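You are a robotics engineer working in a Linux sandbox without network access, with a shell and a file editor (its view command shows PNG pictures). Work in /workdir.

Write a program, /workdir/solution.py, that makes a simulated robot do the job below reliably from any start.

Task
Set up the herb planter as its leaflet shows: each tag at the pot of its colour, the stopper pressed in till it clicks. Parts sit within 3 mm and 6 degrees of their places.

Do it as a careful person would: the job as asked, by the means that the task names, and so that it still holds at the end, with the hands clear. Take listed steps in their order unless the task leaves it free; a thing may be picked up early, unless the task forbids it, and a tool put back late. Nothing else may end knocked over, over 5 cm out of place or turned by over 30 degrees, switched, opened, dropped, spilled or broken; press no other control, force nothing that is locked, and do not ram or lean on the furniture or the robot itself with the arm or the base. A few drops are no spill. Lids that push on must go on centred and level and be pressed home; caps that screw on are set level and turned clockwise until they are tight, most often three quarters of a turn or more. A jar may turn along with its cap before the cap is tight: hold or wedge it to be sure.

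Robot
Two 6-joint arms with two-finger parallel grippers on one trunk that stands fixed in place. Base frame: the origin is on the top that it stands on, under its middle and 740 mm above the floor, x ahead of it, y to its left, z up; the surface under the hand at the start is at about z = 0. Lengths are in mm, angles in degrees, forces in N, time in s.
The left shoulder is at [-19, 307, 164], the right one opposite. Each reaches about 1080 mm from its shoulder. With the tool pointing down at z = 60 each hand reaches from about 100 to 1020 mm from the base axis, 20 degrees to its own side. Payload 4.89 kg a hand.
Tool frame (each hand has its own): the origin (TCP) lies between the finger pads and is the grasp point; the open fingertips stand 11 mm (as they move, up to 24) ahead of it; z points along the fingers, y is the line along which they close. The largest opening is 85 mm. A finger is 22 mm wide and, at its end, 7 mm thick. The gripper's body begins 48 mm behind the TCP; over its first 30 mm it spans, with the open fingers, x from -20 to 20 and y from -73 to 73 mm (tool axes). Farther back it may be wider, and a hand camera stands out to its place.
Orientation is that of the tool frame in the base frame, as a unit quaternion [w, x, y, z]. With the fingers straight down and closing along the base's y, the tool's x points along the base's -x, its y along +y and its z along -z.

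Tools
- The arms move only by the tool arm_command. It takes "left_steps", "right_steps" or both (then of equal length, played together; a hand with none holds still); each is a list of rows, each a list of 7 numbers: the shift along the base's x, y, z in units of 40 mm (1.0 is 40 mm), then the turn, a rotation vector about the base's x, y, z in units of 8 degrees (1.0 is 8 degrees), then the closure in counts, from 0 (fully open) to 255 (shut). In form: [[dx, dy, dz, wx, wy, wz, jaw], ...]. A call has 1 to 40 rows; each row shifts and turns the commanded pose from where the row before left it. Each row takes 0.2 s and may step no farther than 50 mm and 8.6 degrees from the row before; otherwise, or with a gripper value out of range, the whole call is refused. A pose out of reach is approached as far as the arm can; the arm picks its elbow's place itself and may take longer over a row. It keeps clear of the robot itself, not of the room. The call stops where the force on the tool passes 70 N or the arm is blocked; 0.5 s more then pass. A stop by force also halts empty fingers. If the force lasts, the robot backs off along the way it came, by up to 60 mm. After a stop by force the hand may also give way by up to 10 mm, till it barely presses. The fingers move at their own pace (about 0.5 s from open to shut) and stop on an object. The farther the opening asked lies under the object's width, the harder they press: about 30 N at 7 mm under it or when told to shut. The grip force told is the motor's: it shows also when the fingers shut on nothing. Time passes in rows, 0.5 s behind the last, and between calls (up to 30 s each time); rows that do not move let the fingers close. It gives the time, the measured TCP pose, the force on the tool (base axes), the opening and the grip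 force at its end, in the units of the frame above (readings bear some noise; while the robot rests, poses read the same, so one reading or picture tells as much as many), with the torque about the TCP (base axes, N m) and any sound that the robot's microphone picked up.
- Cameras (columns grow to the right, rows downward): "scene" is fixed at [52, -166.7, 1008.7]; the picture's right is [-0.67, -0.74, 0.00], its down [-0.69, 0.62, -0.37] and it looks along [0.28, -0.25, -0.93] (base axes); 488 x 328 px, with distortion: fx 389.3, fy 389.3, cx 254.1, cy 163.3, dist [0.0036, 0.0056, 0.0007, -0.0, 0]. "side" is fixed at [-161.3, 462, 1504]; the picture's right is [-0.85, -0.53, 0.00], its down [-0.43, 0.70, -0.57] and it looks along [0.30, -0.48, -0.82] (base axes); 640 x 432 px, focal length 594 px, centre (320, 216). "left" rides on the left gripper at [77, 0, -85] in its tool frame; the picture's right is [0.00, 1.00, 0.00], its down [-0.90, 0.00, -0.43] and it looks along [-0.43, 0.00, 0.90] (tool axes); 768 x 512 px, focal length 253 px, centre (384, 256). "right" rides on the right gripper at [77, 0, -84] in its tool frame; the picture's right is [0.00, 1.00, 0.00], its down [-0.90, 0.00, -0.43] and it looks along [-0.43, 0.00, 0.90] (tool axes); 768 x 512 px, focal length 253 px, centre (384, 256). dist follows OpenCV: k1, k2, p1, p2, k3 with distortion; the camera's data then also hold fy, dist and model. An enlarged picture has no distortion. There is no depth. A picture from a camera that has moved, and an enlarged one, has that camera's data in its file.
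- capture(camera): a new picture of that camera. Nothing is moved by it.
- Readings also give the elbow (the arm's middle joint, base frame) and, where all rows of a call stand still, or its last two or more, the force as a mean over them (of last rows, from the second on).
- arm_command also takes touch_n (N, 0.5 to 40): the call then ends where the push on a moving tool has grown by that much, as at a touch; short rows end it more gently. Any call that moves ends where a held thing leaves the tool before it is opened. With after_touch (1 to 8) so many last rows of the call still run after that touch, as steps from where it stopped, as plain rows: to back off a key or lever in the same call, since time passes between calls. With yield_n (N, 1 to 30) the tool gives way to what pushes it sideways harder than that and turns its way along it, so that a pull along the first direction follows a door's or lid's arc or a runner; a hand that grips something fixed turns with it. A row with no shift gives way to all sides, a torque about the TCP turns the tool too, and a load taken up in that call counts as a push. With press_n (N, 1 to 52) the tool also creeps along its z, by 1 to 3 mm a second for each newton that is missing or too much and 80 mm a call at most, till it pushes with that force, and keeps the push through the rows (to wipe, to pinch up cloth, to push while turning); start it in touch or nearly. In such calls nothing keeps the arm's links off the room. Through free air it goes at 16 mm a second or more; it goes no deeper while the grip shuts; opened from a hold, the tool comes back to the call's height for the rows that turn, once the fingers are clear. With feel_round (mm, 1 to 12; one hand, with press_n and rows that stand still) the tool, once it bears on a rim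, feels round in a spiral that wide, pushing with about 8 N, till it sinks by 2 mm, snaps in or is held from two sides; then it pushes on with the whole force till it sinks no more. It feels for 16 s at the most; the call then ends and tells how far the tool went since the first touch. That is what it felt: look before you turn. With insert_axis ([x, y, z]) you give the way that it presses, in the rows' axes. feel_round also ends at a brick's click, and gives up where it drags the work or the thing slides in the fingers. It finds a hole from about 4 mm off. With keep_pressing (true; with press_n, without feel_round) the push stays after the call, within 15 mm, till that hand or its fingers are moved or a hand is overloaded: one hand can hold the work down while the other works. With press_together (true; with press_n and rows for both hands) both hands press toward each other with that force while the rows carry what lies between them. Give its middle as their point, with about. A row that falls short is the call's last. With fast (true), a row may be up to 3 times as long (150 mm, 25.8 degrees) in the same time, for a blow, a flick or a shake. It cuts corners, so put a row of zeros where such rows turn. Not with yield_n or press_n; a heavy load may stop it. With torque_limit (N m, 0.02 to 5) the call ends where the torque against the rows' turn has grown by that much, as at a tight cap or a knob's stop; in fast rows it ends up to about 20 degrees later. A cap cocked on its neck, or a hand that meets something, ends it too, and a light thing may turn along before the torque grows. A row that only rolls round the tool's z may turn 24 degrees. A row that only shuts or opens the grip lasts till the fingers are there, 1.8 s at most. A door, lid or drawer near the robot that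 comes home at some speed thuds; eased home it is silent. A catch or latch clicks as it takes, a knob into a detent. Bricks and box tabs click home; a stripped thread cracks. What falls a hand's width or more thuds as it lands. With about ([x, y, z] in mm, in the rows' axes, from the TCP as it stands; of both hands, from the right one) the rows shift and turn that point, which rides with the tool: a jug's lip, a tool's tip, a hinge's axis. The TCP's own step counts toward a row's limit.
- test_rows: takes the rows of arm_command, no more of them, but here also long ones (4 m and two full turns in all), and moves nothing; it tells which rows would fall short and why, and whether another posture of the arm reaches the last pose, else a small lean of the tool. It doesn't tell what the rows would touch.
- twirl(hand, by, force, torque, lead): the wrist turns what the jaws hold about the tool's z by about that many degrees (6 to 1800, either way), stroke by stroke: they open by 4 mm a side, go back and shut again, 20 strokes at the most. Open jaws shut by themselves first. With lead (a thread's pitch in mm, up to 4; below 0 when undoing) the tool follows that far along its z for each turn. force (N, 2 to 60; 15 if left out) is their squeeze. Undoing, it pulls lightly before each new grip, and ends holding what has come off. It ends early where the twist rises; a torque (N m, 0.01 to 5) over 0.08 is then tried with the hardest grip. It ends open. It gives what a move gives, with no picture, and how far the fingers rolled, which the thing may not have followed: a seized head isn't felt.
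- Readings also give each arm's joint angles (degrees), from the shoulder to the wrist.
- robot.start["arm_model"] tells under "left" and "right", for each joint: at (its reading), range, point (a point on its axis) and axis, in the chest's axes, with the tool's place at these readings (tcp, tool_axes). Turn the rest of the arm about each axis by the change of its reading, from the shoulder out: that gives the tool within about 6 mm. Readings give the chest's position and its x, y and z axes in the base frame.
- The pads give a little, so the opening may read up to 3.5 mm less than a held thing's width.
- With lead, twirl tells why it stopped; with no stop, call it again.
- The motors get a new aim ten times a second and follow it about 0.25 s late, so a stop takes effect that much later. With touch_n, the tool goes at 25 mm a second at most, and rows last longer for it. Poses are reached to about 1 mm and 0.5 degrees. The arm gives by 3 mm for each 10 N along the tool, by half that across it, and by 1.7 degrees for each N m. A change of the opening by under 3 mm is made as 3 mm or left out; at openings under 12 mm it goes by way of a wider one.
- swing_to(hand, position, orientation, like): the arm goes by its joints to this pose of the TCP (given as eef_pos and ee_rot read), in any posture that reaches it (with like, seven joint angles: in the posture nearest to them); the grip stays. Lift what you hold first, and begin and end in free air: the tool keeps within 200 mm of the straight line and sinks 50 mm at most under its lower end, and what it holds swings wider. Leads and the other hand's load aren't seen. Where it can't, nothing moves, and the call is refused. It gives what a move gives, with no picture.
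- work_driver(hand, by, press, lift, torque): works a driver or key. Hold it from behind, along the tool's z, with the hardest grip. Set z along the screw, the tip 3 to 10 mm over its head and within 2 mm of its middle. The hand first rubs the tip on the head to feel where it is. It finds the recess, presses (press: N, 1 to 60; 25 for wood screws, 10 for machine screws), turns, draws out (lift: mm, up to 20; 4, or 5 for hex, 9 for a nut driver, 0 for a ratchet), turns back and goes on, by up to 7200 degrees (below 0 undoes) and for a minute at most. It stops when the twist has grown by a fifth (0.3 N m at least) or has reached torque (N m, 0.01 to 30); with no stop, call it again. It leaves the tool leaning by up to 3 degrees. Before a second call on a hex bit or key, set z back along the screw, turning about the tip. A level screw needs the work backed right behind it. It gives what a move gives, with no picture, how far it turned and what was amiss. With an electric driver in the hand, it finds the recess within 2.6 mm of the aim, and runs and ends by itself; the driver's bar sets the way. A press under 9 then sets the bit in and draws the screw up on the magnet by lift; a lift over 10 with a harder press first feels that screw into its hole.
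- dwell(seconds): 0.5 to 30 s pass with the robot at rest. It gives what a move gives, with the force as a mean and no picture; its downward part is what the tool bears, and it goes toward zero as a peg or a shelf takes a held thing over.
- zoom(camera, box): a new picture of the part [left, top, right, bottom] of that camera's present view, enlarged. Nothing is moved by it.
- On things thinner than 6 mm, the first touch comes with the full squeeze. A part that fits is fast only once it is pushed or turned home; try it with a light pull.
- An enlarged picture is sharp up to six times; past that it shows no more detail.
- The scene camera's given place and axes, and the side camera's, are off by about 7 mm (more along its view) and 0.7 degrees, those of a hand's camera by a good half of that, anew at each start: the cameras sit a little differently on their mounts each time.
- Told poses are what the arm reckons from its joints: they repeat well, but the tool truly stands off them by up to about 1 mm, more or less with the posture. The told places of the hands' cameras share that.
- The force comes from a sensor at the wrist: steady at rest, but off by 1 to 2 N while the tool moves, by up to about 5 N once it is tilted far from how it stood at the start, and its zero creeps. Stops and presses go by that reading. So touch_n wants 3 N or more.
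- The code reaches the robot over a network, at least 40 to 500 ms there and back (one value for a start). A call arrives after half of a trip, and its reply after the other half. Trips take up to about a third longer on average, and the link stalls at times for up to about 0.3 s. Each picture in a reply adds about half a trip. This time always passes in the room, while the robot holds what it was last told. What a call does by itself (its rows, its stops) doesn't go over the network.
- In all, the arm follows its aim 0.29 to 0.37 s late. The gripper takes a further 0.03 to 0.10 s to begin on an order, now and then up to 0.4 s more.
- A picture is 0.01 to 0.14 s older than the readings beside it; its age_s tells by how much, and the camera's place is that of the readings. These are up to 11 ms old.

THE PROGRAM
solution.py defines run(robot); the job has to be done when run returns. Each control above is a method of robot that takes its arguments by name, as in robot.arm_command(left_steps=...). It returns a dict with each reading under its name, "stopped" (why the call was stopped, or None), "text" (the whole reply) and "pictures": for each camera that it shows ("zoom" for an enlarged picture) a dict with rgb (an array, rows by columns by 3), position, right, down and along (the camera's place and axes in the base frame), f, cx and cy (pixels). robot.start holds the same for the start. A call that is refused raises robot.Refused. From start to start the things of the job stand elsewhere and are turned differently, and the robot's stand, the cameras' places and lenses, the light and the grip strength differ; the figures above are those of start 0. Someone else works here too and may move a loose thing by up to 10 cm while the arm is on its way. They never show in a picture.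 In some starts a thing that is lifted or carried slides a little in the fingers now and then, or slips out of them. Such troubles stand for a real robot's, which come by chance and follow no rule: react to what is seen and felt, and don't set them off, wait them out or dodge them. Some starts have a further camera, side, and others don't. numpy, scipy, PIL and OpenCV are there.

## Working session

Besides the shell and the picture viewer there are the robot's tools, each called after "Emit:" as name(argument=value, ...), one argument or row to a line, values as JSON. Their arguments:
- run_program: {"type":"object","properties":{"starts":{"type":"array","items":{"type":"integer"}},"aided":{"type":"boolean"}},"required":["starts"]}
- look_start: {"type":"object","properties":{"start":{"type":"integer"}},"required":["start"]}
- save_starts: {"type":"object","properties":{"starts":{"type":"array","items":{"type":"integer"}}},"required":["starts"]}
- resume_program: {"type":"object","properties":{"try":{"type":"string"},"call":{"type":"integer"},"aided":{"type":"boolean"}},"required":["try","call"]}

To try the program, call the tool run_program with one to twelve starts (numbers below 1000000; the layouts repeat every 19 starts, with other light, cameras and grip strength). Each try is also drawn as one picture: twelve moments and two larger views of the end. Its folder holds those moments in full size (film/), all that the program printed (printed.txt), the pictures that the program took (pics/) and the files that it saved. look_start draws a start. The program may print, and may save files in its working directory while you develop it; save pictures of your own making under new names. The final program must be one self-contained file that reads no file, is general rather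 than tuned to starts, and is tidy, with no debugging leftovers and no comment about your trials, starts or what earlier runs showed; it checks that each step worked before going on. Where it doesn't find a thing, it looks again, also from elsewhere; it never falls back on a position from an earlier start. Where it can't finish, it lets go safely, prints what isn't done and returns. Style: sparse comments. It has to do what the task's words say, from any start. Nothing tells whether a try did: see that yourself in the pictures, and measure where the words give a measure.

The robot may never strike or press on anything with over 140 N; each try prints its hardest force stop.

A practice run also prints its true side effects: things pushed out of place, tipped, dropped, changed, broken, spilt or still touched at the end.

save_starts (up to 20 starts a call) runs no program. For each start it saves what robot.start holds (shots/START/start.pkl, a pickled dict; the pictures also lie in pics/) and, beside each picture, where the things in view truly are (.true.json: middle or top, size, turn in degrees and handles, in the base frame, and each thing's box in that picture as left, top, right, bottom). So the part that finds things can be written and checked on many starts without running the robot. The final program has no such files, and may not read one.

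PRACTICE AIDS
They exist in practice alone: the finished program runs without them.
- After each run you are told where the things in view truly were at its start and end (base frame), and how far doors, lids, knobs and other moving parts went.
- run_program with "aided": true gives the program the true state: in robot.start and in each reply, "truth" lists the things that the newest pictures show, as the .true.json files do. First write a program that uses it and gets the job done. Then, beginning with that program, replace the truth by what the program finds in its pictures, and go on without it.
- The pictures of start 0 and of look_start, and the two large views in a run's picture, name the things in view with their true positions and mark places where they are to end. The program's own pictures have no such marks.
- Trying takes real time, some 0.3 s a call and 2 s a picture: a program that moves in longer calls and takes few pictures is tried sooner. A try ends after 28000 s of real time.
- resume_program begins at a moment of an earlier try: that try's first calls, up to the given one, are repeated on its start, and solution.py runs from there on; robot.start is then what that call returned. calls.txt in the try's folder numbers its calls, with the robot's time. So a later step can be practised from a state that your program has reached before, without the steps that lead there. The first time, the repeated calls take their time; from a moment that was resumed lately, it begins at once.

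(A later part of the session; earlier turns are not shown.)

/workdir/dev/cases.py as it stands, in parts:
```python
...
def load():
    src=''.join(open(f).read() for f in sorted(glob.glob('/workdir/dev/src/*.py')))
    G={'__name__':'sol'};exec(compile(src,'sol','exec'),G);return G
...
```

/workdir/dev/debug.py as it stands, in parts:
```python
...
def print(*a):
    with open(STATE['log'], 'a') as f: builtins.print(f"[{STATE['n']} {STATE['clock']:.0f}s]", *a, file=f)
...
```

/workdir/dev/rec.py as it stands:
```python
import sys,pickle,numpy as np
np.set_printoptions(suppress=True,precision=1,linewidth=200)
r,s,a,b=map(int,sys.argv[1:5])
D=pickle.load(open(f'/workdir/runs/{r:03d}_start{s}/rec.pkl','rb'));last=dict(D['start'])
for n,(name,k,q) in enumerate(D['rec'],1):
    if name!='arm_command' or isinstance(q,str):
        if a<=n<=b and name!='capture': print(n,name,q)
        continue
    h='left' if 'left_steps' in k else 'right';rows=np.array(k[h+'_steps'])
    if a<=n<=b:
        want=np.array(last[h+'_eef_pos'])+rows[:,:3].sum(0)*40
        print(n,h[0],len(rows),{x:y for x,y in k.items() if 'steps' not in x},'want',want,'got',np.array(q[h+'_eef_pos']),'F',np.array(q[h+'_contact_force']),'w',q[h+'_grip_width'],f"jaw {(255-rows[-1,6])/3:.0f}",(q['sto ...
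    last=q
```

```bash
cd /workdir && cat dev/src/h_job.py; cat dev/debug.py dev/build.py dev/v.sh dev/odd.sh
```

```text
# ---------------------------------------------------------------- the job

def gap(plan):
    """How far the held part is over its goal."""
    return (plan.arm.tool @ plan.arm.hold - plan.goal.pose)[2, 3]


def hover(plan, height):
    """The tool's pose with the held part's foot at a height over its hole."""
    return shift(z=plan.arm.held.sink + height) @ plan.goal.pose @ plan.place @ inv(plan.arm.hold)


class Job(Planner):
    """Fits the parts one by one, and checks each."""

    def __init__(self, robot):
        super().__init__(robot)
        self.stopper_home, self.way_back, self.unsure = False, None, {self.stopper}

    def lower(self, arm, height, force):
        """Goes straight down to a height, or till the tool meets something; tells how far short it stays."""
        stopped = self.command(arm, line(arm.tool, shift(z=height - arm.tool[2, 3]) @ arm.tool, 3), touch_n=force)["stopped"]
        short = arm.tool[2, 3] - height
        if not stopped and short > 2:
            self.command(arm, line(arm.tool, shift(z=short) @ arm.tool, 10))
        return arm.tool[2, 3] - height

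    def push(self, arm, force, rows, **options):
        self.command(arm, [arm.tool] * rows, press_n=force, insert_axis=[0, 0, -1], **options)

    def lift(self, arm, height):
        """Goes straight up; after a push, part of the first move only takes the load off."""
        end = shift(z=height) @ arm.tool
        self.command(arm, line(arm.tool, end, 10) + [end])
        if norm((end - arm.tool)[:3, 3]) > 4:
            self.follow(arm, line(arm.tool, end, 10))

    def edge_in(self, part, plan):
        """Draws the open fingers in toward a part, most of all the one whose back may rest on a neighbour."""
        arm = plan.arm
        backs = carry(arm.tool, [(0, side * (arm.width / 2 + 12), fingertip(arm.width) - 8) for side in (1, -1)])
        gaps = np.min([t.distance(backs) for t in self.others(part)], 0)
        arm.opening = plan.grip.width + 1.5
        self.command(arm, [arm.tool @ shift(y=1.3 * np.sign(gaps[0] - gaps[1]))] * 4)

    def straddle(self, part, plan):
        """Brings the open fingers down around a part."""
        arm, opening = plan.arm, plan.grip.width + 2 * plan.grip.play
        self.make_way(arm, plan.park)
        part.pose = part.pose @ plan.pick
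        height = above(part, part.pose, part.pose @ plan.hand, hand_balls(opening))
        self.set_jaws(arm, opening)
        self.travel(arm, shift(z=height) @ part.pose @ plan.hand, gently=True)
        if self.refresh(self.look(arm), part):
            raise Trouble("things do not stand as they did")
        goal = part.pose @ plan.hand
        self.follow(arm, line(arm.tool, shift(z=height - 10) @ goal, 10))
        short = self.lower(arm, goal[2, 3], 6)
        if 2.5 < short < 8.5:
            self.note("narrowing", part, short)
            self.edge_in(part, plan)
            short = self.lower(arm, goal[2, 3], 6)
        if self.refresh(self.look(arm), part) or short > 3:
            self.note("blocked", part, short)
            self.lift(arm, height)
            raise Trouble(f"the fingers did not get around the {part.name}")
        goal = part.pose @ plan.hand
        if norm((goal - arm.tool)[:2, 3]) > 1.3 and arm.opening == opening:
            self.follow(arm, [frame(goal[:3, :3], (*goal[:2, 3], arm.tool[2, 3]))])
        if carry(part.pose, plan.grip.patch)[:, 2].max() < self.floor(part, part.pose) + 9:
            self.lower(arm, arm.tool[2, 3] - 6, 4)  # a thin part is pinched as deep as the surface allows

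    def shove(self, part):
        """Pushes or drags toward the open a part that cannot be grasped where it is."""
        arm, park, tool, move = self.plan_shove(part)
        self.note("shove", part, arm.name, move, tilt(tool @ DOWN))
        self.make_way(arm, park)
        self.set_jaws(arm, 0)
        self.travel(arm, shift(z=20) @ tool, gently=True)
        self.lower(arm, tool[2, 3] - 5, 4)
        if is_flat(part):
            self.command(arm, line(arm.tool, shift(*move) @ arm.tool, 6), press_n=6, insert_axis=[0, 0, -1])
        else:
            self.lift(arm, 2.5)
            self.command(arm, line(arm.tool, shift(*move) @ arm.tool, 5), touch_n=12)
        part.pose = shift(*move) @ part.pose
        self.lose(part)
        self.lift(arm, 50)

    def take(self, part, plan):
        self.note("plan", part, plan)
        self.failed.append(plan)
        if not plan.arm.calibrated:
            self.calibrate(plan.arm)
        self.straddle(part, plan)
        arm, grip = plan.arm, plan.grip
        self.set_jaws(arm, max(grip.width - 14, 0))
        hold = inv(arm.tool) @ part.pose
        arm.held, arm.grip, arm.hold = part, grip, shift(y=-carry(hold, grip.patch.mean(0))[1]) @ hold
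        in_holder = self.holder.pose is not None and over(self.holder, part.centre)
        origin = Goal(self.holder, inv(self.holder.pose) @ part.pose) if in_holder else Goal(None, part.pose)
        self.way_back = plan._replace(goal=origin, place=np.eye(4))
        self.note("closed", part, arm.width)
        if not arm.has_hold():
            raise Trouble(f"the fingers did not close on the {part.name}")
        self.lift(arm, part.sink + 12)

    def sight_held(self, arm, view):
        """Measures how the held part sits in the fingers: as it was taken, unless it has clearly slid."""
        part = arm.held
        if not arm.has_hold():
            raise Trouble(f"the {part.name} is no longer in the fingers")
        start, spin = arm.tool @ arm.hold, 0.01 if part.solids[0].is_round else 0.5
        axes = (start @ turn(Z, arm.grip.spin))[:3, :3]
        trials = [(0, start, ((0.2, 0.3, 0.2, 0.4, 0.2, spin), axes), (6, 4, 3, 2))]
        if unit(view.eye - part.centre)[2] < 0.92:  # a slide does not show from straight above
            trials += [(0.12, shift(z=-drop) @ start, ((0.2, 0.3, 1, 0.4, 0.2, spin), axes), (6, 4, 3, 2)) for drop in (4, 8)]
        trials += [(0.2, start, ((0.4, 2, 2, 4, 0.5, spin), axes), (14, 9, 5, 3, 2, 2))]
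        share, part.pose = best_fit([view], part, self.others(None), trials)
        self.note("held", part, {0: share}, inv(start) @ part.pose, view)
        arm.hold = inv(arm.tool) @ part.pose

    def line_up(self, plan):
        """Brings the held part to just over its hole, by sight of both; tells whether the hole was still there."""
        arm, base = plan.arm, plan.goal.base
        first = hover(plan, 22)
        if base is self.tank:
            aside = shift(z=100) @ first @ shift(x=-90)
            if self.room(arm, arm.inverse(aside), self.load(arm, arm.width, arm.hold, arm.held)).min() > 1.5:
                first = aside
        for tool in (first, None):
            self.travel(arm, hover(plan, 7) if tool is None else tool)
            view = self.look(arm)
            self.sight_held(arm, view)
            if base and (tool is first or base is not self.tank) and self.track(base, view):
                return False
        return True

    def insert(self, plan, nudge):
        """Lowers the held part, feeling for the hole if it misses; tells whether it went in."""
        arm, part = plan.arm, plan.arm.held
        snaps = part is self.stopper and plan.goal.base is self.deck
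        self.follow(arm, line(arm.tool, shift(*nudge) @ hover(plan, 3), 8, 3))
        clicks = self.clicks
        self.lower(arm, arm.tool[2, 3] - gap(plan) - 9, 5)
        self.note("lowered", part, gap(plan), arm.force)
        for _ in range(1 + (part is self.deck)):
            if plan.goal.base and gap(plan) > (7.5 if snaps else 2 if part is self.deck else 5.5):
                self.push(arm, 10, 3, feel_round=4)
                self.note("felt", part, gap(plan))
        if snaps and gap(plan) < 13:
            self.push(arm, 36, 10)
            self.command(arm, [arm.tool])
            self.stopper_home = self.clicks > clicks
            self.note("pushed", part, gap(plan), self.stopper_home, arm.force)
        # a part may have slid down in the fingers unseen, so a little short of the full depth counts
        if not (snaps and self.stopper_home) and gap(plan) > (np.clip(part.sink - 5, 4.5, 14) if plan.goal.base else 14):
            return False
        arm.hold = inv(arm.tool) @ shift(z=-gap(plan)) @ arm.tool @ arm.hold
        return True

    def set_in(self, plan):
        arm, part = plan.arm, plan.arm.held
        for nudge in ((0, 0), (0, 0), (1.5, 0), (-1.5, 0), (0, 1.5), (0, -1.5)):
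            try:
                if plan.goal.base:
                    self.find(plan.goal.base)
                plan = self.replan(plan)
                if self.line_up(plan) and self.insert(plan, nudge):
                    return
            except Trouble as trouble:
                if not arm.has_hold():
                    raise
                print(f"Setting the {part.name} in: {trouble}")
            self.lift(arm, np.clip(TANK_TOP + 35 - floor_under(part, arm.tool @ arm.hold), 0, 70))
        raise Trouble(f"the {part.name} did not go in")

    def let_go(self, arm):
        part = arm.held
        part.pose, arm.held, arm.hold = arm.tool @ arm.hold, None, None
        self.set_jaws(arm, arm.grip.width + 2 * arm.grip.play)
        self.lift(arm, above(part, part.pose, arm.tool, hand_balls(arm.opening)))

    def press_stopper(self):
        """Pushes the stopper home with the shut fingertips."""
        part, options, clicks = self.stopper, [], self.clicks
        hand, poses = shift(z=part.high[2] + fingertip(0)) @ STRADDLE, self.seat(part) @ part.symmetry
        for arm in self.calibrated():
            park = self.parks(self.other(arm))[0]
            cost, i = self.best_pose(arm, park, part, poses, Grip(0, 0, 0, None), hand)
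            options.append((cost, arm, park, poses[i] @ hand))
        _, arm, park, tool = min(options, key=FIRST)
        self.make_way(arm, park)
        self.set_jaws(arm, 0)
        self.travel(arm, shift(z=25) @ tool)
        self.lower(arm, tool[2, 3] - 3, 5)
        self.push(arm, 42, 10)
        self.note("pressed", part, arm.tool[2, 3] - tool[2, 3], arm.force)
        self.lift(arm, 40)
        self.stopper_home = self.clicks > clicks or self.study(part) > 0.65 and self.is_at_seat(part, 2)
        if not self.stopper_home:
            raise Trouble("the stopper did not click home")

    def is_at_seat(self, part, distance=2.8, angle=5.5):
        error = inv(self.seat(part)) @ part.pose
        askew = tilt(error) if part.solids[0].is_round else min(norm(twist(spin, error)) for spin in part.symmetry)
        return norm(carry(error, part.middle) - part.middle) < distance and askew < angle

    def is_in_place(self, part):
        if part is self.stopper:
            return self.is_at_seat(part, 8, 15)
        flush = part is not self.deck or tilt(part.pose) < 0.8 and (part.pose - self.seat(part))[2, 3] < 1.8
        return flush and self.is_at_seat(part)

    def confirm(self, part, views):
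        """Notes a part as fitted if it is seen in its place, at first sight or on a closer study."""
        share = self.inspect(part, views, self.seat_trials(part, views)) if views else 0
        if share < 0.45 or not self.is_in_place(part):
            part.pose = self.seat(part)
            share = self.study(part)
        if share > 0.35 and self.is_in_place(part):
            heading = np.degrees(np.arctan2(part.pose[1, 0], part.pose[0, 0]))
            level = shift(*part.pose[:2, 3], self.seat(part)[2, 3]) @ turn(Z, heading)
            part.pose, part.fitted = level if part is self.deck else self.seat(part), True

    def bring(self, part):
        """Takes a part to its seat, or a step toward it; gives views of where it then is."""
        plan = self.choose(part)
        if plan is None:
            self.shove(part)
            return []
        self.take(part, plan)
        self.stopper_home &= part is not self.stopper
        self.set_in(plan)
        self.failed, self.doubted, clicks = [], set(), self.clicks
        self.let_go(plan.arm)
        self.stopper_home |= part is self.stopper and plan.goal.base is self.deck and self.clicks > clicks
        return [self.look(plan.arm)]

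    def free_hands(self):
        """Puts back what a hand still holds, and forgets the place of what it has lost."""
        for arm in self.arms:
            part = arm.held
            if part is None:
                continue
            try:
                if arm.has_hold():
                    self.set_in(self.way_back)
            except Trouble as trouble:
                print(f"Putting the {part.name} back: {trouble}")
                if arm.has_hold():
                    self.lower(arm, arm.tool[2, 3] - 110, 5)
            try:
                self.let_go(arm)
            finally:
                self.lose(part, 250)

    def attempt(self, part):
        self.free_hands()
        self.find(self.base_of(part))
        self.find(part)
        if part in self.unsure:
            self.study(part)
        self.unsure.add(part)
        views = [] if self.is_in_place(part) else self.bring(part)
        if part.pose is None or not self.is_at_seat(part, 10, 20):
            return
        if part is self.stopper and not self.stopper_home:
            self.press_stopper()
            views = []
        self.confirm(part, views)

    def install(self, part):
        for _ in range(12):
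            if part.fitted:
                return
            try:
                self.attempt(part)
            except Trouble as trouble:
                print(f"Fitting the {part.name}: {trouble}")
        if not part.fitted:
            raise Trouble(f"the {part.name} could not be fitted")

    def review(self):
        """Looks the planter over once more, for parts that have since left their seats."""
        views = self.look_round([carry(self.deck.pose, (x, 0, 30)) for x in (-70, 90)], 230, self.calibrated())
        for part in self.parts[1:]:
            part.fitted = False
            with suppress(Trouble):
                self.confirm(part, views)

    def run(self):
        try:
            self.survey()
            self.note("surveyed")
            for part in self.parts:
                self.install(part)
            self.review()
            for part in self.parts:
                self.install(part)
        except Trouble as trouble:
            print(f"Giving up: {trouble}")
        for step in (self.free_hands, *(partial(self.park, arm) for arm in self.arms)):
            with suppress(Trouble):
                step()
        missing = [part.name for part in self.parts if not part.fitted]
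        print("Not fitted: " + ", ".join(missing) if missing else "The planter is set up.")


def run(robot):
    Job(robot).run()


import pickle, time, builtins, traceback, os
NAMES={'planter deck':'deck','filler stopper':'stopper','gauge tube':'gauge tube','gauge float':'float','orange basil pot':'basil pot','blue chive pot':'chive pot','yellow thyme pot':'thyme pot','orange basil tag':'basil tag','blue chive tag':'chive tag','yellow thyme tag':'thyme tag','planter tank':'tank','planter parts holder':'holder','herb planter leaflet':'leaflet'}
np.set_printoptions(suppress=True, precision=1, linewidth=200)
STATE = dict(n=0, clock=0, truth={}, log='log.txt', sheet=[], t0=time.process_time())
def print(*a):
    with open(STATE['log'], 'a') as f: builtins.print(f"[{STATE['n']} {STATE['clock']:.0f}s]", *a, file=f)
def _truth(r):
    T = r.get('truth')
    if T:
        for t in (T['things'] if isinstance(T, dict) else T):
            if t['name'] in NAMES: STATE['truth'][NAMES[t['name']]] = (t, STATE['n'])
DROPS = 0.0
def _drop(k):
    job = STATE['job']; rng = STATE.setdefault('rng', np.random.default_rng(int(abs(job.arms[0].tool[0, 3] * 10) + job.arms[1].tool[2, 3] * 1000)))
    for a in job.arms:
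        rows = k.get(a.name + '_steps')
        if rows and a.held and len(k) == 1 and len(rows) > 9 and sum(r[2] > 0 for r in rows[:2]) and np.abs(np.array(rows)[:, :2]).sum() > 2 and a.held.name not in STATE.setdefault('seen', set()):
            STATE['seen'].add(a.held.name)
            if rng.random() < DROPS * (0.3 if a.held.name == 'deck' else 0.7 if 'pot' in a.held.name else 1.3):
                i = int(rng.integers(1, 7)); jaw = rows[0][6]
                k[a.name + '_steps'] = rows[:i] + [r[:6] + [max(jaw - 3 * (min(a.grip.width, 14) + 7), 0)] for r in rows[i:i + 3]] + [[0] * 6 + [jaw]] * 2
                print('DROP', a.held.name, i); return True
class Recorder:
    def __init__(s, robot):
        s.robot, s.start, s.Refused, s.rec = robot, robot.start, robot.Refused, []
        _truth(s.start)
    def __getattr__(s, name):
        def call(**k):
            STATE['n'] += 1
            fake = name == 'arm_command' and _drop(k)
            try: r = getattr(s.robot, name)(**k)
            except s.Refused as e:
                s.rec.append((name, k, str(e))); raise
            if fake: r = dict(r, stopped='the held thing left the tool')
            STATE['clock'] = r.get('clock', STATE['clock']); _truth(r)
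            q = dict(r); q['pictures'] = {c: {a: b for a, b in p.items() if a != 'rgb'} for c, p in (r.get('pictures') or {}).items()}
            s.rec.append((name, k, q))
            if r.get('stopped') and 'touch_n' not in k or 'heard' in r.get('text', ''):
                print('   >>', r.get('stopped'), [l for l in r['text'].splitlines() if 'heard' in l])
            return r
        return call
def _err(thing, pose):
    if thing.name not in STATE['truth'] or pose is None: return ''
    t, n = STATE['truth'][thing.name]
    d = carry(pose, thing.middle) - t['centre']
    yaw = (np.degrees(np.arctan2(pose[1, 0], pose[0, 0])) - t['yaw'] + 90) % 180 - 90
    return f"| err {d} yaw {'-' if thing.solids[0].is_round else round(yaw, 1)} tilt {tilt(pose):.0f}/{t['tilt']}" + ('' if n >= STATE['n'] - 0 else f' (old {n})')
def _six(T): return np.r_[T[:3, 3], twist(np.eye(4), T)]
def _crop(job, view, part, label):
    c = view.project(part.centre); h = int(np.clip(part.radius * view.focal / norm(part.centre - view.eye) * 1.5, 50, 380)); k = 130 / h
    im = cv2.warpAffine(np.clip(view.image, 0, 255).astype(np.uint8), np.array([[k, 0, -(c[0] - h) * k], [0, k, -(c[1] - h) * k]]), (260, 260), flags=cv2.INTER_CUBIC)
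    for t in {part, job.base_of(part)}:
        if t.pose is None: continue
        P, N, o, w = view.edges(t, job.others(t), 2)
        for p, oo, ww in zip(view.project(P), o, w):
            cv2.circle(im, tuple(np.int32((p - c + h) * k * 16).tolist()), 10, (0, 255, 255) if abs(oo) < .8 and ww[0] > .15 * ww[1] else (255, 0, 255), -1, cv2.LINE_AA, 4)
    cv2.putText(im, f"{STATE['n']} {label}", (3, 12), 0, .42, (255, 255, 0), 1)
    STATE['sheet'].append(im)
def _note(self, what, thing=None, *a):
    name = thing.name if thing else ''
    if what in ('identify', 'refresh', 'rival'):
        print(f'  {what} {name} {a[0]:.2f}', None if a[1] is None else carry(a[1], thing.middle), _err(thing, a[1]), *[round(float(x), 2) for x in a[2:]])
    elif what == 'plan':
        P = a[0]; h = turn(Z, -P.grip.spin) @ P.hand
        print(f"PLAN {name} {P.arm.name} cost {P.cost:.1f} lean {np.degrees(np.arctan2(-h[1, 2], -h[2, 2])):.0f} w{P.grip.width} hand {P.hand[:3, 3]} to {P.goal.base and P.goal.base.name} {P.goal.pose[:3, 3]}")
    elif what in ('held', 'check'):
        print(f'  {what} {name}', [round(float(v), 2) for v in a[0].values()], _six(a[1]), *[round(float(x), 2) for x in a[3:]], _err(thing, thing.pose), _err(self.base_of(thing), self.base_of(thing).pose) * (what == 'check'))
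        _crop(self, a[2], thing, what + ' ' + name)
    elif what == 'surveyed':
        print('SURVEY walls', [t.pose[:2, 3] for t in self.things[-3:-1]], 'rel', self.things[-3].pose[1, 3] + 200 - self.tank.centre[1], self.things[-2].pose[0, 3] - 200 - self.tank.centre[0], 'mount', _six(self.arms[0].mount.pose))
        for t in self.things[:-3]: print('     ', t.name, None if t.pose is None else t.centre, _err(t, t.pose))
    else:
        print(f'  {what} {name}', *[round(float(x), 1) if isinstance(x, (float, np.floating)) else x for x in a])
Scene.note = _note
SNAPS = []
def _vs(v): return dict(n=v.n, arm=v.arm.name, balls=v.balls, told=v.told, focal=v.focal, centre=v.centre)
def _hook(cls, kind, getpart, getviews):
    old = getattr(cls, kind)
    def new(self, *a):
        SNAPS.append(dict(kind=kind, part=getpart(a).name, views=[_vs(v) for v in getviews(a)], things=[(t.name, None if t.pose is None else t.pose.copy(), t.fitted) for t in self.things],
            arms=[dict(tool=m.tool, width=m.width, hold=m.hold, held=m.held and m.held.name, grip=m.grip and tuple(m.grip), mount=m.mount.pose, gain=m.gain, joints=m.joints) for m in self.arms], truth=dict(STATE['truth'])))
        return old(self, *a)
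    setattr(cls, kind, new)
_hook(Job, 'sight_held', lambda a: a[0].held, lambda a: [a[1]])
_hook(Scene, 'track', lambda a: a[0], lambda a: [a[1]])
_hook(Scene, 'inspect', lambda a: a[0], lambda a: a[1])
_look = Scene.look
def _look2(self, arm):
    v = _look(self, arm); v.n = STATE['n']; return v
Scene.look = _look2
def run(robot):
    R = Recorder(robot); job = Job(R); STATE['job'] = job
    try: job.run()
    except Exception: print('CRASH', traceback.format_exc())
    print('cpu', round(time.process_time() - STATE['t0']))
    if STATE['log'] == 'log.txt':
        pickle.dump(dict(start=robot.start, rec=R.rec), open('rec.pkl', 'wb'))
    pickle.dump(SNAPS, open(STATE['log'].replace('log.txt', 'snaps.pkl'), 'wb'))
    S = STATE['sheet']
    if S:
        S += [S[0] * 0] * (-len(S) % 6)
        cv2.imwrite(STATE['log'].replace('log.txt', 'sheet.jpg'), np.vstack([np.hstack(S[i:i + 6]) for i in range(0, len(S), 6)])[..., ::-1])
    builtins.print(*[l for l in open(STATE['log']) if any(k in l for k in ('Fitting', 'Setting', 'Giving', 'CRASH', 'Not fitted', 'set up', 'Putting'))][:8], sep='')
import sys,glob,re
src=''.join(open(f).read() for f in sorted(glob.glob('/workdir/dev/src/*.py')))
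if 'final' in sys.argv:
    src=re.sub(r'\n    def note\(self, \*args\):\n        pass\n','',src)
    src=re.sub(r'^ *self\.note\(.*\)\n','',src,flags=re.M)
    assert 'note(' not in src
else: src+=open('/workdir/dev/debug.py').read().replace('DROPS = 0.0','DROPS = '+(sys.argv[2] if 'drop' in sys.argv else '0.0'))
compile(src,'s','exec');open('/workdir/solution.py','w').write(src);print(len(src.splitlines()),'lines')
#!/bin/bash
# v.sh run start from to
f=$(ls /workdir/runs/$(printf %03d $1)_start$2/log.txt)
awk -v a=${3:-0} -v b=${4:-99999} '{n=$1; sub(/\[/,"",n); if ($1 ~ /^\[[0-9]+$/) c=n+0; if (c>=a && c<=b) print}' $f | sed -e 's/ [0-9]*s\]/]/' -e 's/  */ /g' -e 's/ yaw - / /g' -e 's/ tilt 0\/0//g' -e 's/stopped in row [0-9]* ([a-z]* hand): //' -e 's/; the commanded pose.*\(got\|one\)//' -e 's/\[ /[/g' | cut -c1-200
#!/bin/bash
# only the unusual lines
/workdir/dev/v.sh $1 $2 ${3:-18} ${4:-9999} | awk '
/ refresh /{ if ($0 !~ /refresh [a-z ]* 0\.[5-9]/ && $0 !~ /refresh [a-z ]* 1\.0/) print; next}
/ held /{ if ($0 !~ /\[0\.[5-9][0-9]*\] \[-?[01]\.[0-9]* -?[01]\.[0-9]* -?[01]\./) print; next}
/ check /{ if ($0 !~ /\[0\.[6-9][0-9]*\] \[-?[01]\.[0-9]* -?[01]\.[0-9]* -?[01]\./) print; next}
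/ closed /{next}
/ lowered /{ if ($0 !~ /[a-z] -?[012]\.[0-9] \[/) print; next}
/it sank and bears/{next}
/ PLAN /{ if ($0 ~ /cost [3-9]|cost [0-9][0-9]|to None|to holder/) print; next}
{print}' | cut -c1-165
```

```bash
cd /workdir && dev/v.sh 25 72 90 330 | head -190
```

```text
[92] refresh float 0.78 [392.6 -368.9 40.9] | err [-0.4 0.1 -0.1]
[95] refresh float 0.90 [392.5 -368.9 40.9] | err [-0.5 0.1 -0.1]
[96] closed float 13.6
[98] DROP float 5
[98] >> the held thing left the tool ['heard: thud']
[98] Fitting the float: what the hand held has slipped out
[102] identify float 0.34 [449.1 -310.5 5.8] | err [-0.9 0.5 -0.2] tilt 87/87
[108] identify float 0.46 [448.9 -310.9 5.8] | err [-1.1 0.1 -0.2] tilt 87/87
[108] check float [0.67] [130.1 52.6 -39.7 72.4 -58. -61. ] | err [-1.1 0.1 -0.2] tilt 87/87 | err [-0.9 0.7 -0.8] yaw 0.3
[108] PLAN float left cost 9.4 lean -90 w8 hand [0. -22.5 47. ] to None [200. -188.8 3.9]
[112] refresh float 0.82 [449.1 -310.8 5.8] | err [-0.9 0.2 -0.2] tilt 87/87
[115] refresh float 0.75 [449.2 -310.8 5.8] | err [-0.8 0.2 -0.2] tilt 87/87
[115] rival thyme tag 0.07 [277.1 -349. 2.4] | err [-53.9 -35. -24.6] yaw -60.3 tilt 90/0
[117] closed float 13.6
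[117] Fitting the float: the fingers did not close on the float
[121] identify float 0.39 [450.2 -311.2 5.8] | err [-0.8 -0.2 -0.2] tilt 87/87
[127] identify float 0.50 [450.1 -311.2 5.8] | err [-0.9 -0.2 -0.2] tilt 87/87
[127] check float [0.75] [130.5 53.2 -39.7 72. -58.7 -61.8] | err [-0.9 -0.2 -0.3] tilt 87/87 | err [-0.9 0.7 -0.8] yaw 0.3
[127] PLAN float right cost 8.9 lean -90 w8 hand [0. -22.5 47. ] to None [200. -188.8 3.9]
[132] refresh float 0.79 [448.5 -308.8 5.7] | err [-2.5 2.2 -0.3] tilt 87/87
[135] refresh float 0.80 [448.6 -308.8 5.7] | err [-2.4 2.2 -0.3] tilt 87/87
[135] rival chive tag 0.09 [332. -400.7 44.7] | err [0. 23.3 17.7] yaw -29.7
[137] closed float 13.6
[137] Fitting the float: the fingers did not close on the float
[141] identify float 0.23 [439.9 -273.8 36. ] | err [-9.1 37.2 30. ] tilt 0/87
[147] identify float 0.23 [413.2 -288.6 5.8] | err [-35.8 22.4 -0.2] tilt 87/87
[147] check float [0.43] [79.1 -26.2 -39.6 11. -118.5 -124.7] | err [-35.8 22.5 -0.2] tilt 87/87 | err [-0.9 0.7 -0.8] yaw 0.3
[147] check float [0.47] [79.1 -26.2 -39.6 11. -118.5 -124.7] | err [-35.8 22.5 -0.2] tilt 87/87 | err [-0.9 0.7 -0.8] yaw 0.3
[147] shove float left [5.2 -29.5 0. ] 24.6
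[158] identify float 0.40 [448.5 -311.3 5.8] | err [-0.5 -0.3 -0.2] tilt 87/87
[164] identify float 0.21 [414. -289.5 5.8] | err [-35. 21.5 -0.2] tilt 87/87
[164] check float [0.65] [130.5 51.8 -39.7 72.1 -58.6 -61.6] | err [-0.4 -0.1 -0.2] tilt 87/87 | err [-0.9 0.7 -0.8] yaw 0.3
[164] check float [0.69] [130.5 51.8 -39.8 72.1 -58.6 -61.6] | err [-0.4 -0.1 -0.4] tilt 87/87 | err [-0.9 0.7 -0.8] yaw 0.3
[164] PLAN float left cost 11.0 lean -90 w8 hand [0. -22.5 47. ] to None [200. -188.8 3.9]
[168] refresh float 0.83 [448.7 -311.1 5.6] | err [-0.3 -0.1 -0.4] tilt 87/87
[168] rival thyme tag 0.00 None 
[171] refresh float 0.79 [448.5 -311.2 5.6] | err [-0.5 -0.2 -0.4] tilt 87/87
[171] rival thyme tag 0.08 [277.8 -348. 2.4] | err [-53.2 -34. -24.6] yaw -60.2 tilt 90/0
[173] closed float 13.6
[173] Fitting the float: the fingers did not close on the float
[177] identify float 0.44 [448.4 -311.8 5.8] | err [-0.6 -0.8 -0.2] tilt 87/87
[183] identify float 0.48 [448.3 -311.8 5.8] | err [-0.7 -0.8 -0.2] tilt 87/87
[183] check float [0.7] [131.1 51.4 -39.7 72. -58.6 -61.6] | err [-0.7 -0.8 -0.2] tilt 87/87 | err [-0.9 0.7 -0.8] yaw 0.3
[183] PLAN float right cost 11.7 lean -90 w8 hand [0. -22.5 47. ] to None [200. -188.8 3.9]
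[189] refresh float 0.79 [447.1 -309.3 5.8] | err [-1.9 1.7 -0.2] tilt 87/87
[192] refresh float 0.76 [447.2 -309.3 5.8] | err [-1.8 1.7 -0.2] tilt 87/87
[194] closed float 13.6
[194] Fitting the float: the fingers did not close on the float
[198] identify float 0.24 [441.4 -273.9 36. ] | err [-9.6 37.1 30. ] tilt 0/87
[204] identify float 0.36 [449. -309.9 5.8] | err [-2. 1.1 -0.2] tilt 87/87
[204] check float [0.48] [129.1 52.4 -39.6 72.2 -58.2 -61.2] | err [-2.1 1.1 -0.2] tilt 87/87 | err [-0.9 0.7 -0.8] yaw 0.3
[204] check float [0.5] [129.1 52.4 -39.7 72.2 -58.2 -61.2] | err [-2.1 1.1 -0.3] tilt 87/87 | err [-0.9 0.7 -0.8] yaw 0.3
[204] PLAN float left cost 12.0 lean 80 w8 hand [0. 22. 44.1] to None [200. -188.8 3.9]
[209] refresh float 0.53 [450.3 -311.5 5.7] | err [-0.7 -0.5 -0.3] tilt 87/87
[209] rival float 0.37 [450.3 -311.5 5.7] | err [-0.7 -0.5 -0.3] tilt 87/87 0.82 0.97
[212] refresh float 0.75 [450.1 -311.5 5.7] | err [-0.9 -0.5 -0.3] tilt 87/87
[214] closed float 7.7
[217] held float [0.59] [0.6 -0.3 0.8 0.7 -0.4 0. ] | err [-0.7 0.8 -1.2] tilt 88/87 
[219] held float [0.82] [-0. -0.1 -0.1 0. 0. -0. ] | err [-1. -0. -0.6] tilt 87/86 
[221] lowered float -0.5 [-0.3 0.2 1.4]
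[230] identify float 0.56 [200. -153. 5.8] | err [-1. -0. -0.2] tilt 87/87
[230] check float [0.81] [-28.2 -203.8 -39.5 66.8 -67.9 -70.8] | err [-1. -0.1 -0.4] tilt 87/87 | err [-0.9 0.7 -0.8] yaw 0.3
[230] PLAN float right cost 4.1 lean 30 w14 hand [0. 15.7 83.2] to deck [403.7 -216.1 43.6]
[235] refresh float 0.78 [198.8 -151.6 5.6] | err [-2.2 1.4 -0.4] tilt 87/87
[238] refresh float 0.85 [198.7 -151.5 5.6] | err [-2.3 1.5 -0.4] tilt 87/87
[240] closed float 13.6
[243] held float [0.5] [-0.2 0.1 -0. 0. 0. -0. ] | err [-1.6 2.3 -0.2] tilt 0/2 
[243] refresh deck 0.87 [380.1 -108.3 69.2] | err [-2.9 2.7 -0.8] yaw 0.6
[245] held float [0.54] [-0.3 0. -0. 0. 0. 0. ] | err [-1.6 1.8 0.3] tilt 0/2 
[245] refresh deck 0.96 [379.9 -108.1 69. ] | err [-3.1 2.9 -1. ] yaw 0.5
[247] lowered float 1.1 [0.4 -1.1 0.8]
[250] check float [0.54] [0. -0.1 -0.4 0.5 0. 0. ] | err [-1.4 1.8 -1. ] tilt 1/0 | err [-3.2 2.6 -1. ] yaw 0.6
[250] PLAN basil pot right cost 1.0 lean -0 w56 hand [0. 0. 66.9] to deck [387.8 -8.2 33.6]
[254] refresh basil pot 0.76 [363.4 166.6 45.7] | err [-4.6 1.6 -0.3]
[257] refresh basil pot 0.92 [363.2 166.6 45.7] | err [-4.8 1.6 -0.3]
[258] closed basil pot 55.7
[260] DROP basil pot 1
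[260] >> the held thing left the tool []
[260] Fitting the basil pot: what the hand held has slipped out
[264] identify basil pot 0.28 [386.8 175.9 27.9] | err [-25.2 -20.1 -0.1] tilt 78/77
[270] identify basil pot 0.40 [408.7 198.2 27.9] | err [-3.3 2.2 -0.1] tilt 78/77
[270] check basil pot [0.48] [-178.2 -12.3 -15.6 32.1 -92.6 -114.2] | err [-3.3 2.2 -0.2] tilt 78/77 | err [-3.2 2.6 -1. ] yaw 0.6
[270] check basil pot [0.64] [-178.1 -13.2 -17.6 33. -94.4 -112.8] | err [-4. 2.3 -3.6] tilt 80/77 | err [-3.2 2.6 -1. ] yaw 0.6
[270] PLAN basil pot left cost 2.5 lean 20 w56 hand [0. 4.9 69.4] to deck [387.8 -8.2 33.6]
[275] refresh basil pot 0.63 [410.3 195.6 24.4] | err [-1.7 -0.4 -3.6] tilt 80/77
[278] refresh basil pot 0.63 [410. 194.8 24.9] | err [-2. -1.2 -3.1] tilt 80/77
[279] closed basil pot 54.8
[282] held basil pot [0.68] [-0.5 0.3 2.5 -2.1 0.1 -0. ] | err [-0.6 -0.1 0.4] tilt 2/2 
[282] refresh deck 0.83 [382.5 -110.1 69. ] | err [-0.5 0.9 -1. ] yaw 0.3
[284] held basil pot [0.89] [0.1 0. 0. 0. 0. -0. ] | err [-1.3 -0.2 0.7] tilt 0/1 
[284] refresh deck 0.93 [382.6 -110.1 69. ] | err [-0.4 0.9 -1. ] yaw 0.3
[286] lowered basil pot 1.0 [-0.9 -0.1 0.8]
[289] check basil pot [0.85] [-0. 0.4 0.1 -0.1 0.2 -0. ] | err [-1.6 -0.3 -0. ] | err [-0.5 0.8 -0.9] yaw 0.3
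[289] PLAN chive pot right cost 1.0 lean -0 w56 hand [0. 0. 66.9] to deck [391.4 -80.1 33.6]
[294] refresh chive pot 0.77 [368.9 80.4 57.2] | err [-4.1 1.4 0.2]
[297] refresh chive pot 0.88 [368.7 80.6 57. ] | err [-4.3 1.6 0. ]
[298] closed chive pot 55.7
[300] DROP chive pot 6
[300] >> the held thing left the tool []
[300] Fitting the chive pot: what the hand held has slipped out
[304] identify chive pot 0.42 [430.9 125.3 30.2] | err [0.9 2.3 3.2] tilt 78/90
[310] identify chive pot 0.40 [427.1 123.5 30.2] | err [-2.9 0.5 3.2] tilt 78/90
[310] check chive pot [0.55] [-147.3 28. -5.9 64.8 -76. -75.8] | err [-2.7 0.8 1. ] tilt 90/90 | err [-0.5 -0.2 -0.9] yaw 0.3
[310] check chive pot [0.6] [-148.1 28.5 -8.6 66. -75.8 -74.4] | err [-3.4 1.8 -2.7] tilt 91/90 | err [-0.5 -0.2 -0.9] yaw 0.3
[310] shove chive pot left [-23. -19.3 0. ] 48.6
[320] identify chive pot 0.28 [421.2 98.1 56.8] | err [-8.8 -24.9 29.8] tilt 180/90
[326] identify chive pot 0.36 [433.1 119.1 30.2] | err [3.1 -3.9 3.2] tilt 78/90
[326] check chive pot [0.65] [-147.1 31.5 -5.9 65.2 -75.3 -75.2] | err [-0.1 0.8 0.9] tilt 90/90 | err [-0.5 -0.2 -0.9] yaw 0.3
[326] shove chive pot right [-23. -19.3 0. ] 50.2
```

```bash
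cd /workdir && dev/v.sh 25 72 326 400 | head -60; sed -n 310,322p runs/025_start72/calls.txt | cut -c1-250; python dev/rec.py 25 72 311 319; dev/v.sh 25 72 0 25 | tail -22
```

```text
[326] identify chive pot 0.36 [433.1 119.1 30.2] | err [3.1 -3.9 3.2] tilt 78/90
[326] check chive pot [0.65] [-147.1 31.5 -5.9 65.2 -75.3 -75.2] | err [-0.1 0.8 0.9] tilt 90/90 | err [-0.5 -0.2 -0.9] yaw 0.3
[326] shove chive pot right [-23. -19.3 0. ] 50.2
[336] identify chive pot 0.28 [421.7 90.5 56.8] | err [-5.3 -25.5 29.8] tilt 0/90
[342] identify chive pot 0.34 [424.8 89.8 56.8] | err [-2.2 -26.2 29.8] tilt 0/90
[342] check chive pot [0.47] [-226. 51.3 -15.6 67.8 46.3 57.3] | err [-5.5 -22. 3.2] tilt 78/90 | err [-0.5 -0.2 -0.9] yaw 0.3
[342] check chive pot [0.49] [-226.1 51.3 -15.6 67.7 46.4 57.3] | err [-5.5 -22. 3.2] tilt 78/90 | err [-0.5 -0.2 -0.9] yaw 0.3
[342] PLAN chive pot left cost 8.0 lean 70 w56 hand [0. 15.2 57.7] to None [200. -8.8 18.3]
[347] refresh chive pot 0.31 [421.6 94. 30.2] | err [-5.4 -22. 3.2] tilt 78/90
[347] rival chive pot 0.26 [418. 85.3 30.2] | err [-9. -30.7 3.2] tilt 78/90 0.38 0.95
[347] Fitting the chive pot: things do not stand as they did
[353] identify chive pot 0.38 [426.5 116.9 30.2] | err [-0.5 0.9 3.2] tilt 78/90
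[353] check chive pot [0.7] [-139.9 33. -5.9 68.1 -71.2 -71. ] | err [-1.2 1.1 1. ] tilt 90/90 | err [-0.5 -0.2 -0.9] yaw 0.3
[353] Fitting the chive pot: no hand gets at the chive pot
[359] identify chive pot 0.52 [426. 117.2 27.9] | err [-1. 1.2 0.9] tilt 90/90
[359] check chive pot [0.73] [-140. 32.9 -5.9 68. -71.4 -71.2] | err [-1. 1.2 0.9] tilt 90/90 | err [-0.5 -0.2 -0.9] yaw 0.3
[359] Fitting the chive pot: no hand gets at the chive pot
[365] identify chive pot 0.39 [426.1 116.2 30.2] | err [-0.9 0.2 3.2] tilt 78/90
[365] check chive pot [0.76] [-139.8 32.9 -6. 67.9 -71.4 -71.3] | err [-1. 0.9 0.9] tilt 90/90 | err [-0.5 -0.2 -0.9] yaw 0.3
[365] Fitting the chive pot: no hand gets at the chive pot
[371] identify chive pot 0.49 [426. 117.1 27.9] | err [-1. 1.1 0.9] tilt 90/90
[371] check chive pot [0.68] [-139.9 32.8 -6. 67.9 -71.4 -71.3] | err [-1. 1.1 0.8] tilt 90/90 | err [-0.5 -0.2 -0.9] yaw 0.3
[371] Fitting the chive pot: no hand gets at the chive pot
[377] identify chive pot 0.50 [426. 117.3 28. ] | err [-1. 1.3 1. ] tilt 90/90
[377] check chive pot [0.69] [-140. 33. -6.1 68. -71.4 -71.2] | err [-0.9 1.2 0.7] tilt 90/90 | err [-0.5 -0.2 -0.9] yaw 0.3
[377] Fitting the chive pot: no hand gets at the chive pot
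[383] identify chive pot 0.47 [426.1 117.4 28. ] | err [-0.9 1.4 1. ] tilt 90/90
[383] check chive pot [0.67] [-140.2 33.1 -6.1 68. -71.3 -71.2] | err [-0.9 1.3 0.7] tilt 90/90 | err [-0.5 -0.2 -0.9] yaw 0.3
[383] Fitting the chive pot: no hand gets at the chive pot
[389] identify chive pot 0.36 [425.5 116.3 30.2] | err [-1.5 0.3 3.2] tilt 78/90
[389] check chive pot [0.64] [-140.1 33. -6.2 68.2 -71.1 -70.9] | err [-1.3 1.3 0.7] tilt 90/90 | err [-0.5 -0.2 -0.9] yaw 0.3
[389] check chive pot [0.68] [-140.1 33. -6.3 68.2 -71.1 -70.9] | err [-1.3 1.3 0.5] tilt 90/90 | err [-0.5 -0.2 -0.9] yaw 0.3
[389] Fitting the chive pot: no hand gets at the chive pot
[395] identify chive pot 0.45 [426.1 117.4 27.9] | err [-0.9 1.4 0.9] tilt 90/90
[395] check chive pot [0.69] [-140.1 33.1 -6.3 68. -71.4 -71.2] | err [-0.9 1.3 0.5] tilt 90/90 | err [-0.5 -0.2 -0.9] yaw 0.3
[395] Fitting the chive pot: no hand gets at the chive pot
[395] Giving up: the chive pot could not be fitted
[396] Not fitted: chive pot, thyme pot, thyme tag, basil tag, chive tag
[396] cpu 480
310 775.5 s capture
311 810.5 s arm_command
312 812.1 s arm_command
313 817.5 s arm_command
314 821.5 s arm_command
315 824.2 s arm_command
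316 825.3 s arm_command
317 827.1 s arm_command
318 829.2 s arm_command
319 833.1 s arm_command
320 833.1 s capture
321 835.2 s arm_command
322 835.3 s capture
311 r 21 {} want [ 287.8 -243.9  573.5] got [ 287.8 -243.9  573.9] F [ 0.  -0.4  0.4] w 70.4 jaw 70  
312 l 3 {} want [347.4 405.5 573.5] got [347.6 405.6 574. ] F [-0.1  0.2  0.2] w 0.0 jaw 0  
313 l 23 {} want [482.8 197.6 123.8] got [483.1 197.6 123.7] F [-0.8 -0.7  0.2] w 0.0 jaw 0  
314 l 9 {'touch_n': 9} want [482.8 197.6  43.8] got [483.3 197.6  43.5] F [-1.1 -0.3  0.2] w 0.0 jaw 0  
315 l 9 {'touch_n': 4} want [483.3 197.6  18.8] got [484.4 188.9  43.1] F [-1.3 -0.3 -0.5] w 0.0 jaw 0 stopped in row 7 (left hand): the arm was blocked  
316 l 2 {} want [484.4 188.9  45.6] got [484.5 188.9  45.4] F [-1.3  0.  -0.3] w 0.0 jaw 0  
317 l 6 {'touch_n': 12} want [461.5 169.6  45.4] got [461.5 169.8  45.8] F [-0.9 -0.2 -0.3] w 0.0 jaw 0  
318 l 7 {} want [461.5 169.8  95.8] got [461.5 169.8  95.3] F [-1.3 -0.3 -0.6] w 0.0 jaw 0  
319 l 15 {} want [407.9 103.9 247.7] got [408.2 103.9 248.8] F [0.  0.7 0. ] w 0.0 jaw 0  
[17] identify holder 0.90 [361.9 -368.1 11.4] | err [-1.1 0.9 -0.6] yaw 0.6
[17] identify stopper 0.62 [323.8 -484.9 12. ] | err [-0.2 1.1 -0. ]
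[17] identify gauge tube 0.64 [253.9 -366. 31. ] | err [-1.1 0. -0. ]
[17] identify float 0.54 [392.2 -367.8 41. ] | err [-0.8 1.2 -0. ]
[17] SURVEY walls [array([0., -746.]), array([890.6, 0. ])] rel -436.95326712491465 310.2943638904121 mount [-0. -1.5 -7.5 0.3 0.1 0.6]
[17] tank [380.3 -109.1 34.4] | err [-2.7 0.9 0.4] yaw 0.3
[17] leaflet [557.6 -57.6 132.5] | err [-1.4 1.4 -0.5] yaw -0.2
[17] holder [362. -368.1 11.4] | err [-1. 0.9 -0.6] yaw 0.6
[17] deck [205.2 -113.9 7.8] | err [-2.8 0.1 -1.2] yaw -0.1
[17] stopper [323.8 -485. 12. ] | err [-0.2 1. -0. ]
[17] gauge tube [254.1 -366. 31. ] | err [-0.9 -0. -0. ]
[17] float [392.3 -367.7 41. ] | err [-0.7 1.3 -0. ]
[17] basil pot [364.3 167. 45.9] | err [-3.7 2. -0.1]
[17] chive pot [369.8 80. 56.9] | err [-3.2 1. -0.1]
[17] thyme pot [242.8 156. 43.9] | err [-4.2 1. -0.1]
[17] thyme tag [329.1 -313.2 27. ] | err [-1.9 0.8 -0. ] yaw 1.7
[17] basil tag [330.3 -368.4 27. ] | err [-0.7 0.6 -0. ] yaw 1.1
[17] chive tag [330.9 -423.5 27. ] | err [-1.1 0.5 -0. ] yaw 1.2
[17] PLAN deck right cost 0.9 lean -0 w21 hand [5. 9. 34.3] to tank [380.3 -109.1 60.9]
[21] refresh deck 0.98 [205.2 -113.5 7.8] | err [-2.8 0.5 -1.2] yaw -0.1
[24] refresh deck 0.96 [205.3 -113. 7.7] | err [-2.7 1. -1.3] yaw -0.1
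[25] closed deck 20.9
```

```bash
cd /workdir && ls runs/025_start72 runs/025_start72/film; ls runs/025_start72/*.png; cat dev/rec.py
```

```text
runs/025_start72:
calls.txt
film
film.png
log.txt
pics
printed.txt
rec.pkl
sheet.jpg
snaps.pkl
solution.py

runs/025_start72/film:
00_0s.png
01_26s.png
02_98s.png
03_134s.png
04_196s.png
05_253s.png
06_366s.png
07_470s.png
08_651s.png
09_810s.png
10_1159s.png
11_1287s.png
runs/025_start72/film.png
import sys,pickle,numpy as np
np.set_printoptions(suppress=True,precision=1,linewidth=200)
r,s,a,b=map(int,sys.argv[1:5])
D=pickle.load(open(f'/workdir/runs/{r:03d}_start{s}/rec.pkl','rb'));last=dict(D['start'])
for n,(name,k,q) in enumerate(D['rec'],1):
    if name!='arm_command' or isinstance(q,str):
        if a<=n<=b and name!='capture': print(n,name,q)
        continue
    h='left' if 'left_steps' in k else 'right';rows=np.array(k[h+'_steps'])
    if a<=n<=b:
        want=np.array(last[h+'_eef_pos'])+rows[:,:3].sum(0)*40
        print(n,h[0],len(rows),{x:y for x,y in k.items() if 'steps' not in x},'want',want,'got',np.array(q[h+'_eef_pos']),'F',np.array(q[h+'_contact_force']),'w',q[h+'_grip_width'],f"jaw {(255-rows[-1,6])/3:.0f}",(q['stopped'] or '')[:50],[l for l in q['text'].splitlines() if 'heard' in l] or '')
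    last=q
```

```bash
cd /workdir && cat dev/common.py | head -60; cat dev/cases.py; python - <<'E'
import pickle,numpy as np
D=pickle.load(open('/workdir/runs/025_start72/rec.pkl','rb'))
for n in (313,314,315,316,317):
    q=D['rec'][n-1][2]
    print(n,q['left_joint angles'],q['left_elbow'],q['left_ee_rot'])
print(D['rec'][314][2]['text'])
E
```

```text
import pickle,json,glob,os
import numpy as np, cv2
def load_start(s):
    return pickle.load(open(f'/workdir/shots/{s}/start.pkl','rb'))
def truth(s):
    T={}
    for f in glob.glob(f'/workdir/shots/{s}/pics/*.true.json'):
        for t in json.load(open(f))['things']: T[t['name']]=t
    return T
def load_pic(path):
    p=json.load(open(path[:-4]+'.json'))
    for k in ('position','right','down','along'): p[k]=np.array(p[k],float)
    p['rgb']=cv2.imread(path)[...,::-1].copy()
    return p
def proj(p,X):
    d=np.asarray(X,float)-p['position']
    z=d@p['along']
    return np.stack([p['cx']+p['f']*(d@p['right'])/z,p['cy']+p.get('fy',p['f'])*(d@p['down'])/z],-1)
def ray(p,uv):
    uv=np.asarray(uv,float)
    return p['along']+((uv[...,0]-p['cx'])/p['f'])[...,None]*p['right']+((uv[...,1]-p['cy'])/p.get('fy',p['f']))[...,None]*p['down']
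def onz(p,uv,z):
    r=ray(p,uv); return p['position']+r*((z-p['position'][2])/r[...,2])[...,None]
def warp(p,o,ex,ey,w,h):
    u,v=np.meshgrid(np.arange(w),np.arange(h))
    X=np.asarray(o,float)+u[...,None]*np.asarray(ex,float)+v[...,None]*np.asarray(ey,float)
    m=(proj(p,X)-0.5).astype(np.float32)
    return cv2.remap(p['rgb'],m[...,0],m[...,1],cv2.INTER_CUBIC)
def save(n,rgb): cv2.imwrite(n,np.ascontiguousarray(rgb[...,::-1]))
def grid(ims,n):
    ims=list(ims)
    while len(ims)%n: ims.append(ims[0]*0)
    return np.vstack([np.hstack(ims[i:i+n]) for i in range(0,len(ims),n)])
def pk(run,n): return pickle.load(open(glob.glob(f'/workdir/runs/{run:03d}_*/{n}.pkl')[0],'rb'))
def tri(obs):
    A=np.zeros((3,3));b=np.zeros(3)
    for o,d in obs:
        d=d/np.linalg.norm(d);M=np.eye(3)-np.outer(d,d);A+=M;b+=M@o
    X=np.linalg.solve(A,b)
    return np.round(X),[round(float(np.linalg.norm(np.cross(X-o,d/np.linalg.norm(d)))),1) for o,d in obs]
import sys,pickle,glob,os; sys.path.insert(0,'/workdir/dev')
from common import *; from pic import picfile
def load():
    src=''.join(open(f).read() for f in sorted(glob.glob('/workdir/dev/src/*.py')))
    G={'__name__':'sol'};exec(compile(src,'sol','exec'),G);return G
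def cases(G,kind,want=lambda s:True,runs='*'):
    for f in sorted(glob.glob(f'/workdir/runs/{runs}_start*/snaps.pkl')):
        d=os.path.dirname(f);run,start=os.path.basename(d).split('_start')
        class R: pass
        R.start=pickle.load(open(d+'/rec.pkl','rb'))['start']
        job=G['Job'](R);base=list(job.things)
        for s in pickle.load(open(f,'rb')):
            s['id']=f"{int(run)}:{start}:{s['views'][0]['n']}"
            if s['kind']!=kind or not want(s): continue
            job.things=base; by={t.name:t for t in base}
            for n,p,fit in s['things']:
                if n in by: by[n].pose,by[n].fitted=(None if p is None else p.copy()),fit
            for m,a in zip(job.arms,s['arms']):
                m.tool,m.width,m.hold,m.held,m.grip,m.gain,m.joints=a['tool'],a['width'],a['hold'],by.get(a['held']),a['grip'] and G['Grip'](*a['grip']),a['gain'],a['joints'];m.mount.pose=a['mount']
            views=[]
            for v in s['views']:
                T=v['told'];pic=dict(rgb=cv2.imread(picfile(run,start,v['n']))[...,::-1].copy(),position=T[:3,3],right=T[:3,0],down=T[:3,1],along=T[:3,2],f=v['focal'],cx=v['centre'][0]+.5,cy=v['centre'][1]+.5)
                views.append(G['View'](pic,job.arms[v['arm']=='left'],v['balls']))
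            job.doubted=set();job.last_seen={}
            t=s['truth'].get(s['part']);s['true']=t[0] if t else None
            yield s,job,by[s['part']],views
def crop(job,view,part,label='',size=380,k0=1.5):
    c=view.project(part.centre);h=int(np.clip(part.radius*view.focal/np.linalg.norm(part.centre-view.eye)*k0,50,380));k=size/2/h
    im=cv2.warpAffine(np.clip(view.image*1.3,0,255).astype(np.uint8),np.array([[k,0,-(c[0]-h)*k],[0,k,-(c[1]-h)*k]]),(size,size),flags=cv2.INTER_CUBIC)
    P,N,o,w=view.edges(part,job.others(part),2)
    for p,oo,ww in zip(view.project(P),o,w):
        cv2.circle(im,tuple(np.int32((p-c+h)*k*16).tolist()),12,(0,255,255) if abs(oo)<.8 and ww[0]>.15*ww[1] else (255,0,255),-1,cv2.LINE_AA,4)
    cv2.putText(im,label,(3,12),0,.42,(255,255,0),1);return im
313 [-13.5, 1.5, 0.0, 141.2, 146.6, 41.6, 4.9] [72.1, 415.9, 589.1] [0.062, -0.132, 0.902, -0.406]
314 [-13.5, 17.4, 0.0, 144.5, 165.8, 41.6, 4.9] [185.1, 442.9, 570.0] [0.062, -0.131, 0.902, -0.406]
315 [-12.0, 18.3, 0.0, 144.3, 168.7, 41.9, 7.0] [191.7, 440.9, 566.9] [0.066, -0.128, 0.903, -0.404]
316 [-12.0, 17.9, 0.0, 144.3, 168.2, 41.8, 7.0] [189.0, 439.9, 567.9] [0.066, -0.13, 0.903, -0.405]
317 [-9.6, 17.5, 0.0, 147.3, 173.6, 42.2, 10.6] [187.2, 433.9, 569.0] [0.067, -0.129, 0.903, -0.405]
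clock: 824.2
left_eef_pos: [484.4, 188.9, 43.1]
left_ee_rot: [0.066, -0.128, 0.903, -0.404]
left_contact_force: [-1.3, -0.3, -0.5]
left_ft_torque: [-0.16, -0.17, 0.12]
left_grip_width: 0.0
left_grasp_force: 26.8
left_joint angles: [-12.0, 18.3, 0.0, 144.3, 168.7, 41.9, 7.0]
left_elbow: [191.7, 440.9, 566.9]
right_eef_pos: [288.0, -243.8, 573.9]
right_ee_rot: [-0.004, -0.09, 0.996, 0.0]
right_contact_force: [0.1, -0.8, 0.2]
right_ft_torque: [0.11, -0.01, 0.02]
right_grip_width: 70.4
right_grasp_force: 0.0
right_joint angles: [10.0, -19.6, 0.0, 69.5, 49.4, 90.0, -0.3]
right_elbow: [-81.9, -438.1, 564.0]
left joints allow a turn about the tool's z of: [180.0, -160.0]
the left forearm leant on something, up to 78 N
chest position: [0.0, -0.1, 164.2]
chest axes: [[1.0, 0.0, 0.0], [0.0, 1.0, 0.0], [0.0, 0.0, 1.0]]
hardest press of base, trunk or arm so far: 78 N
stops so far: 1
stopped in row 7 (left hand): the arm was blocked (forearm on something outside); the commanded pose is now the measured one
```

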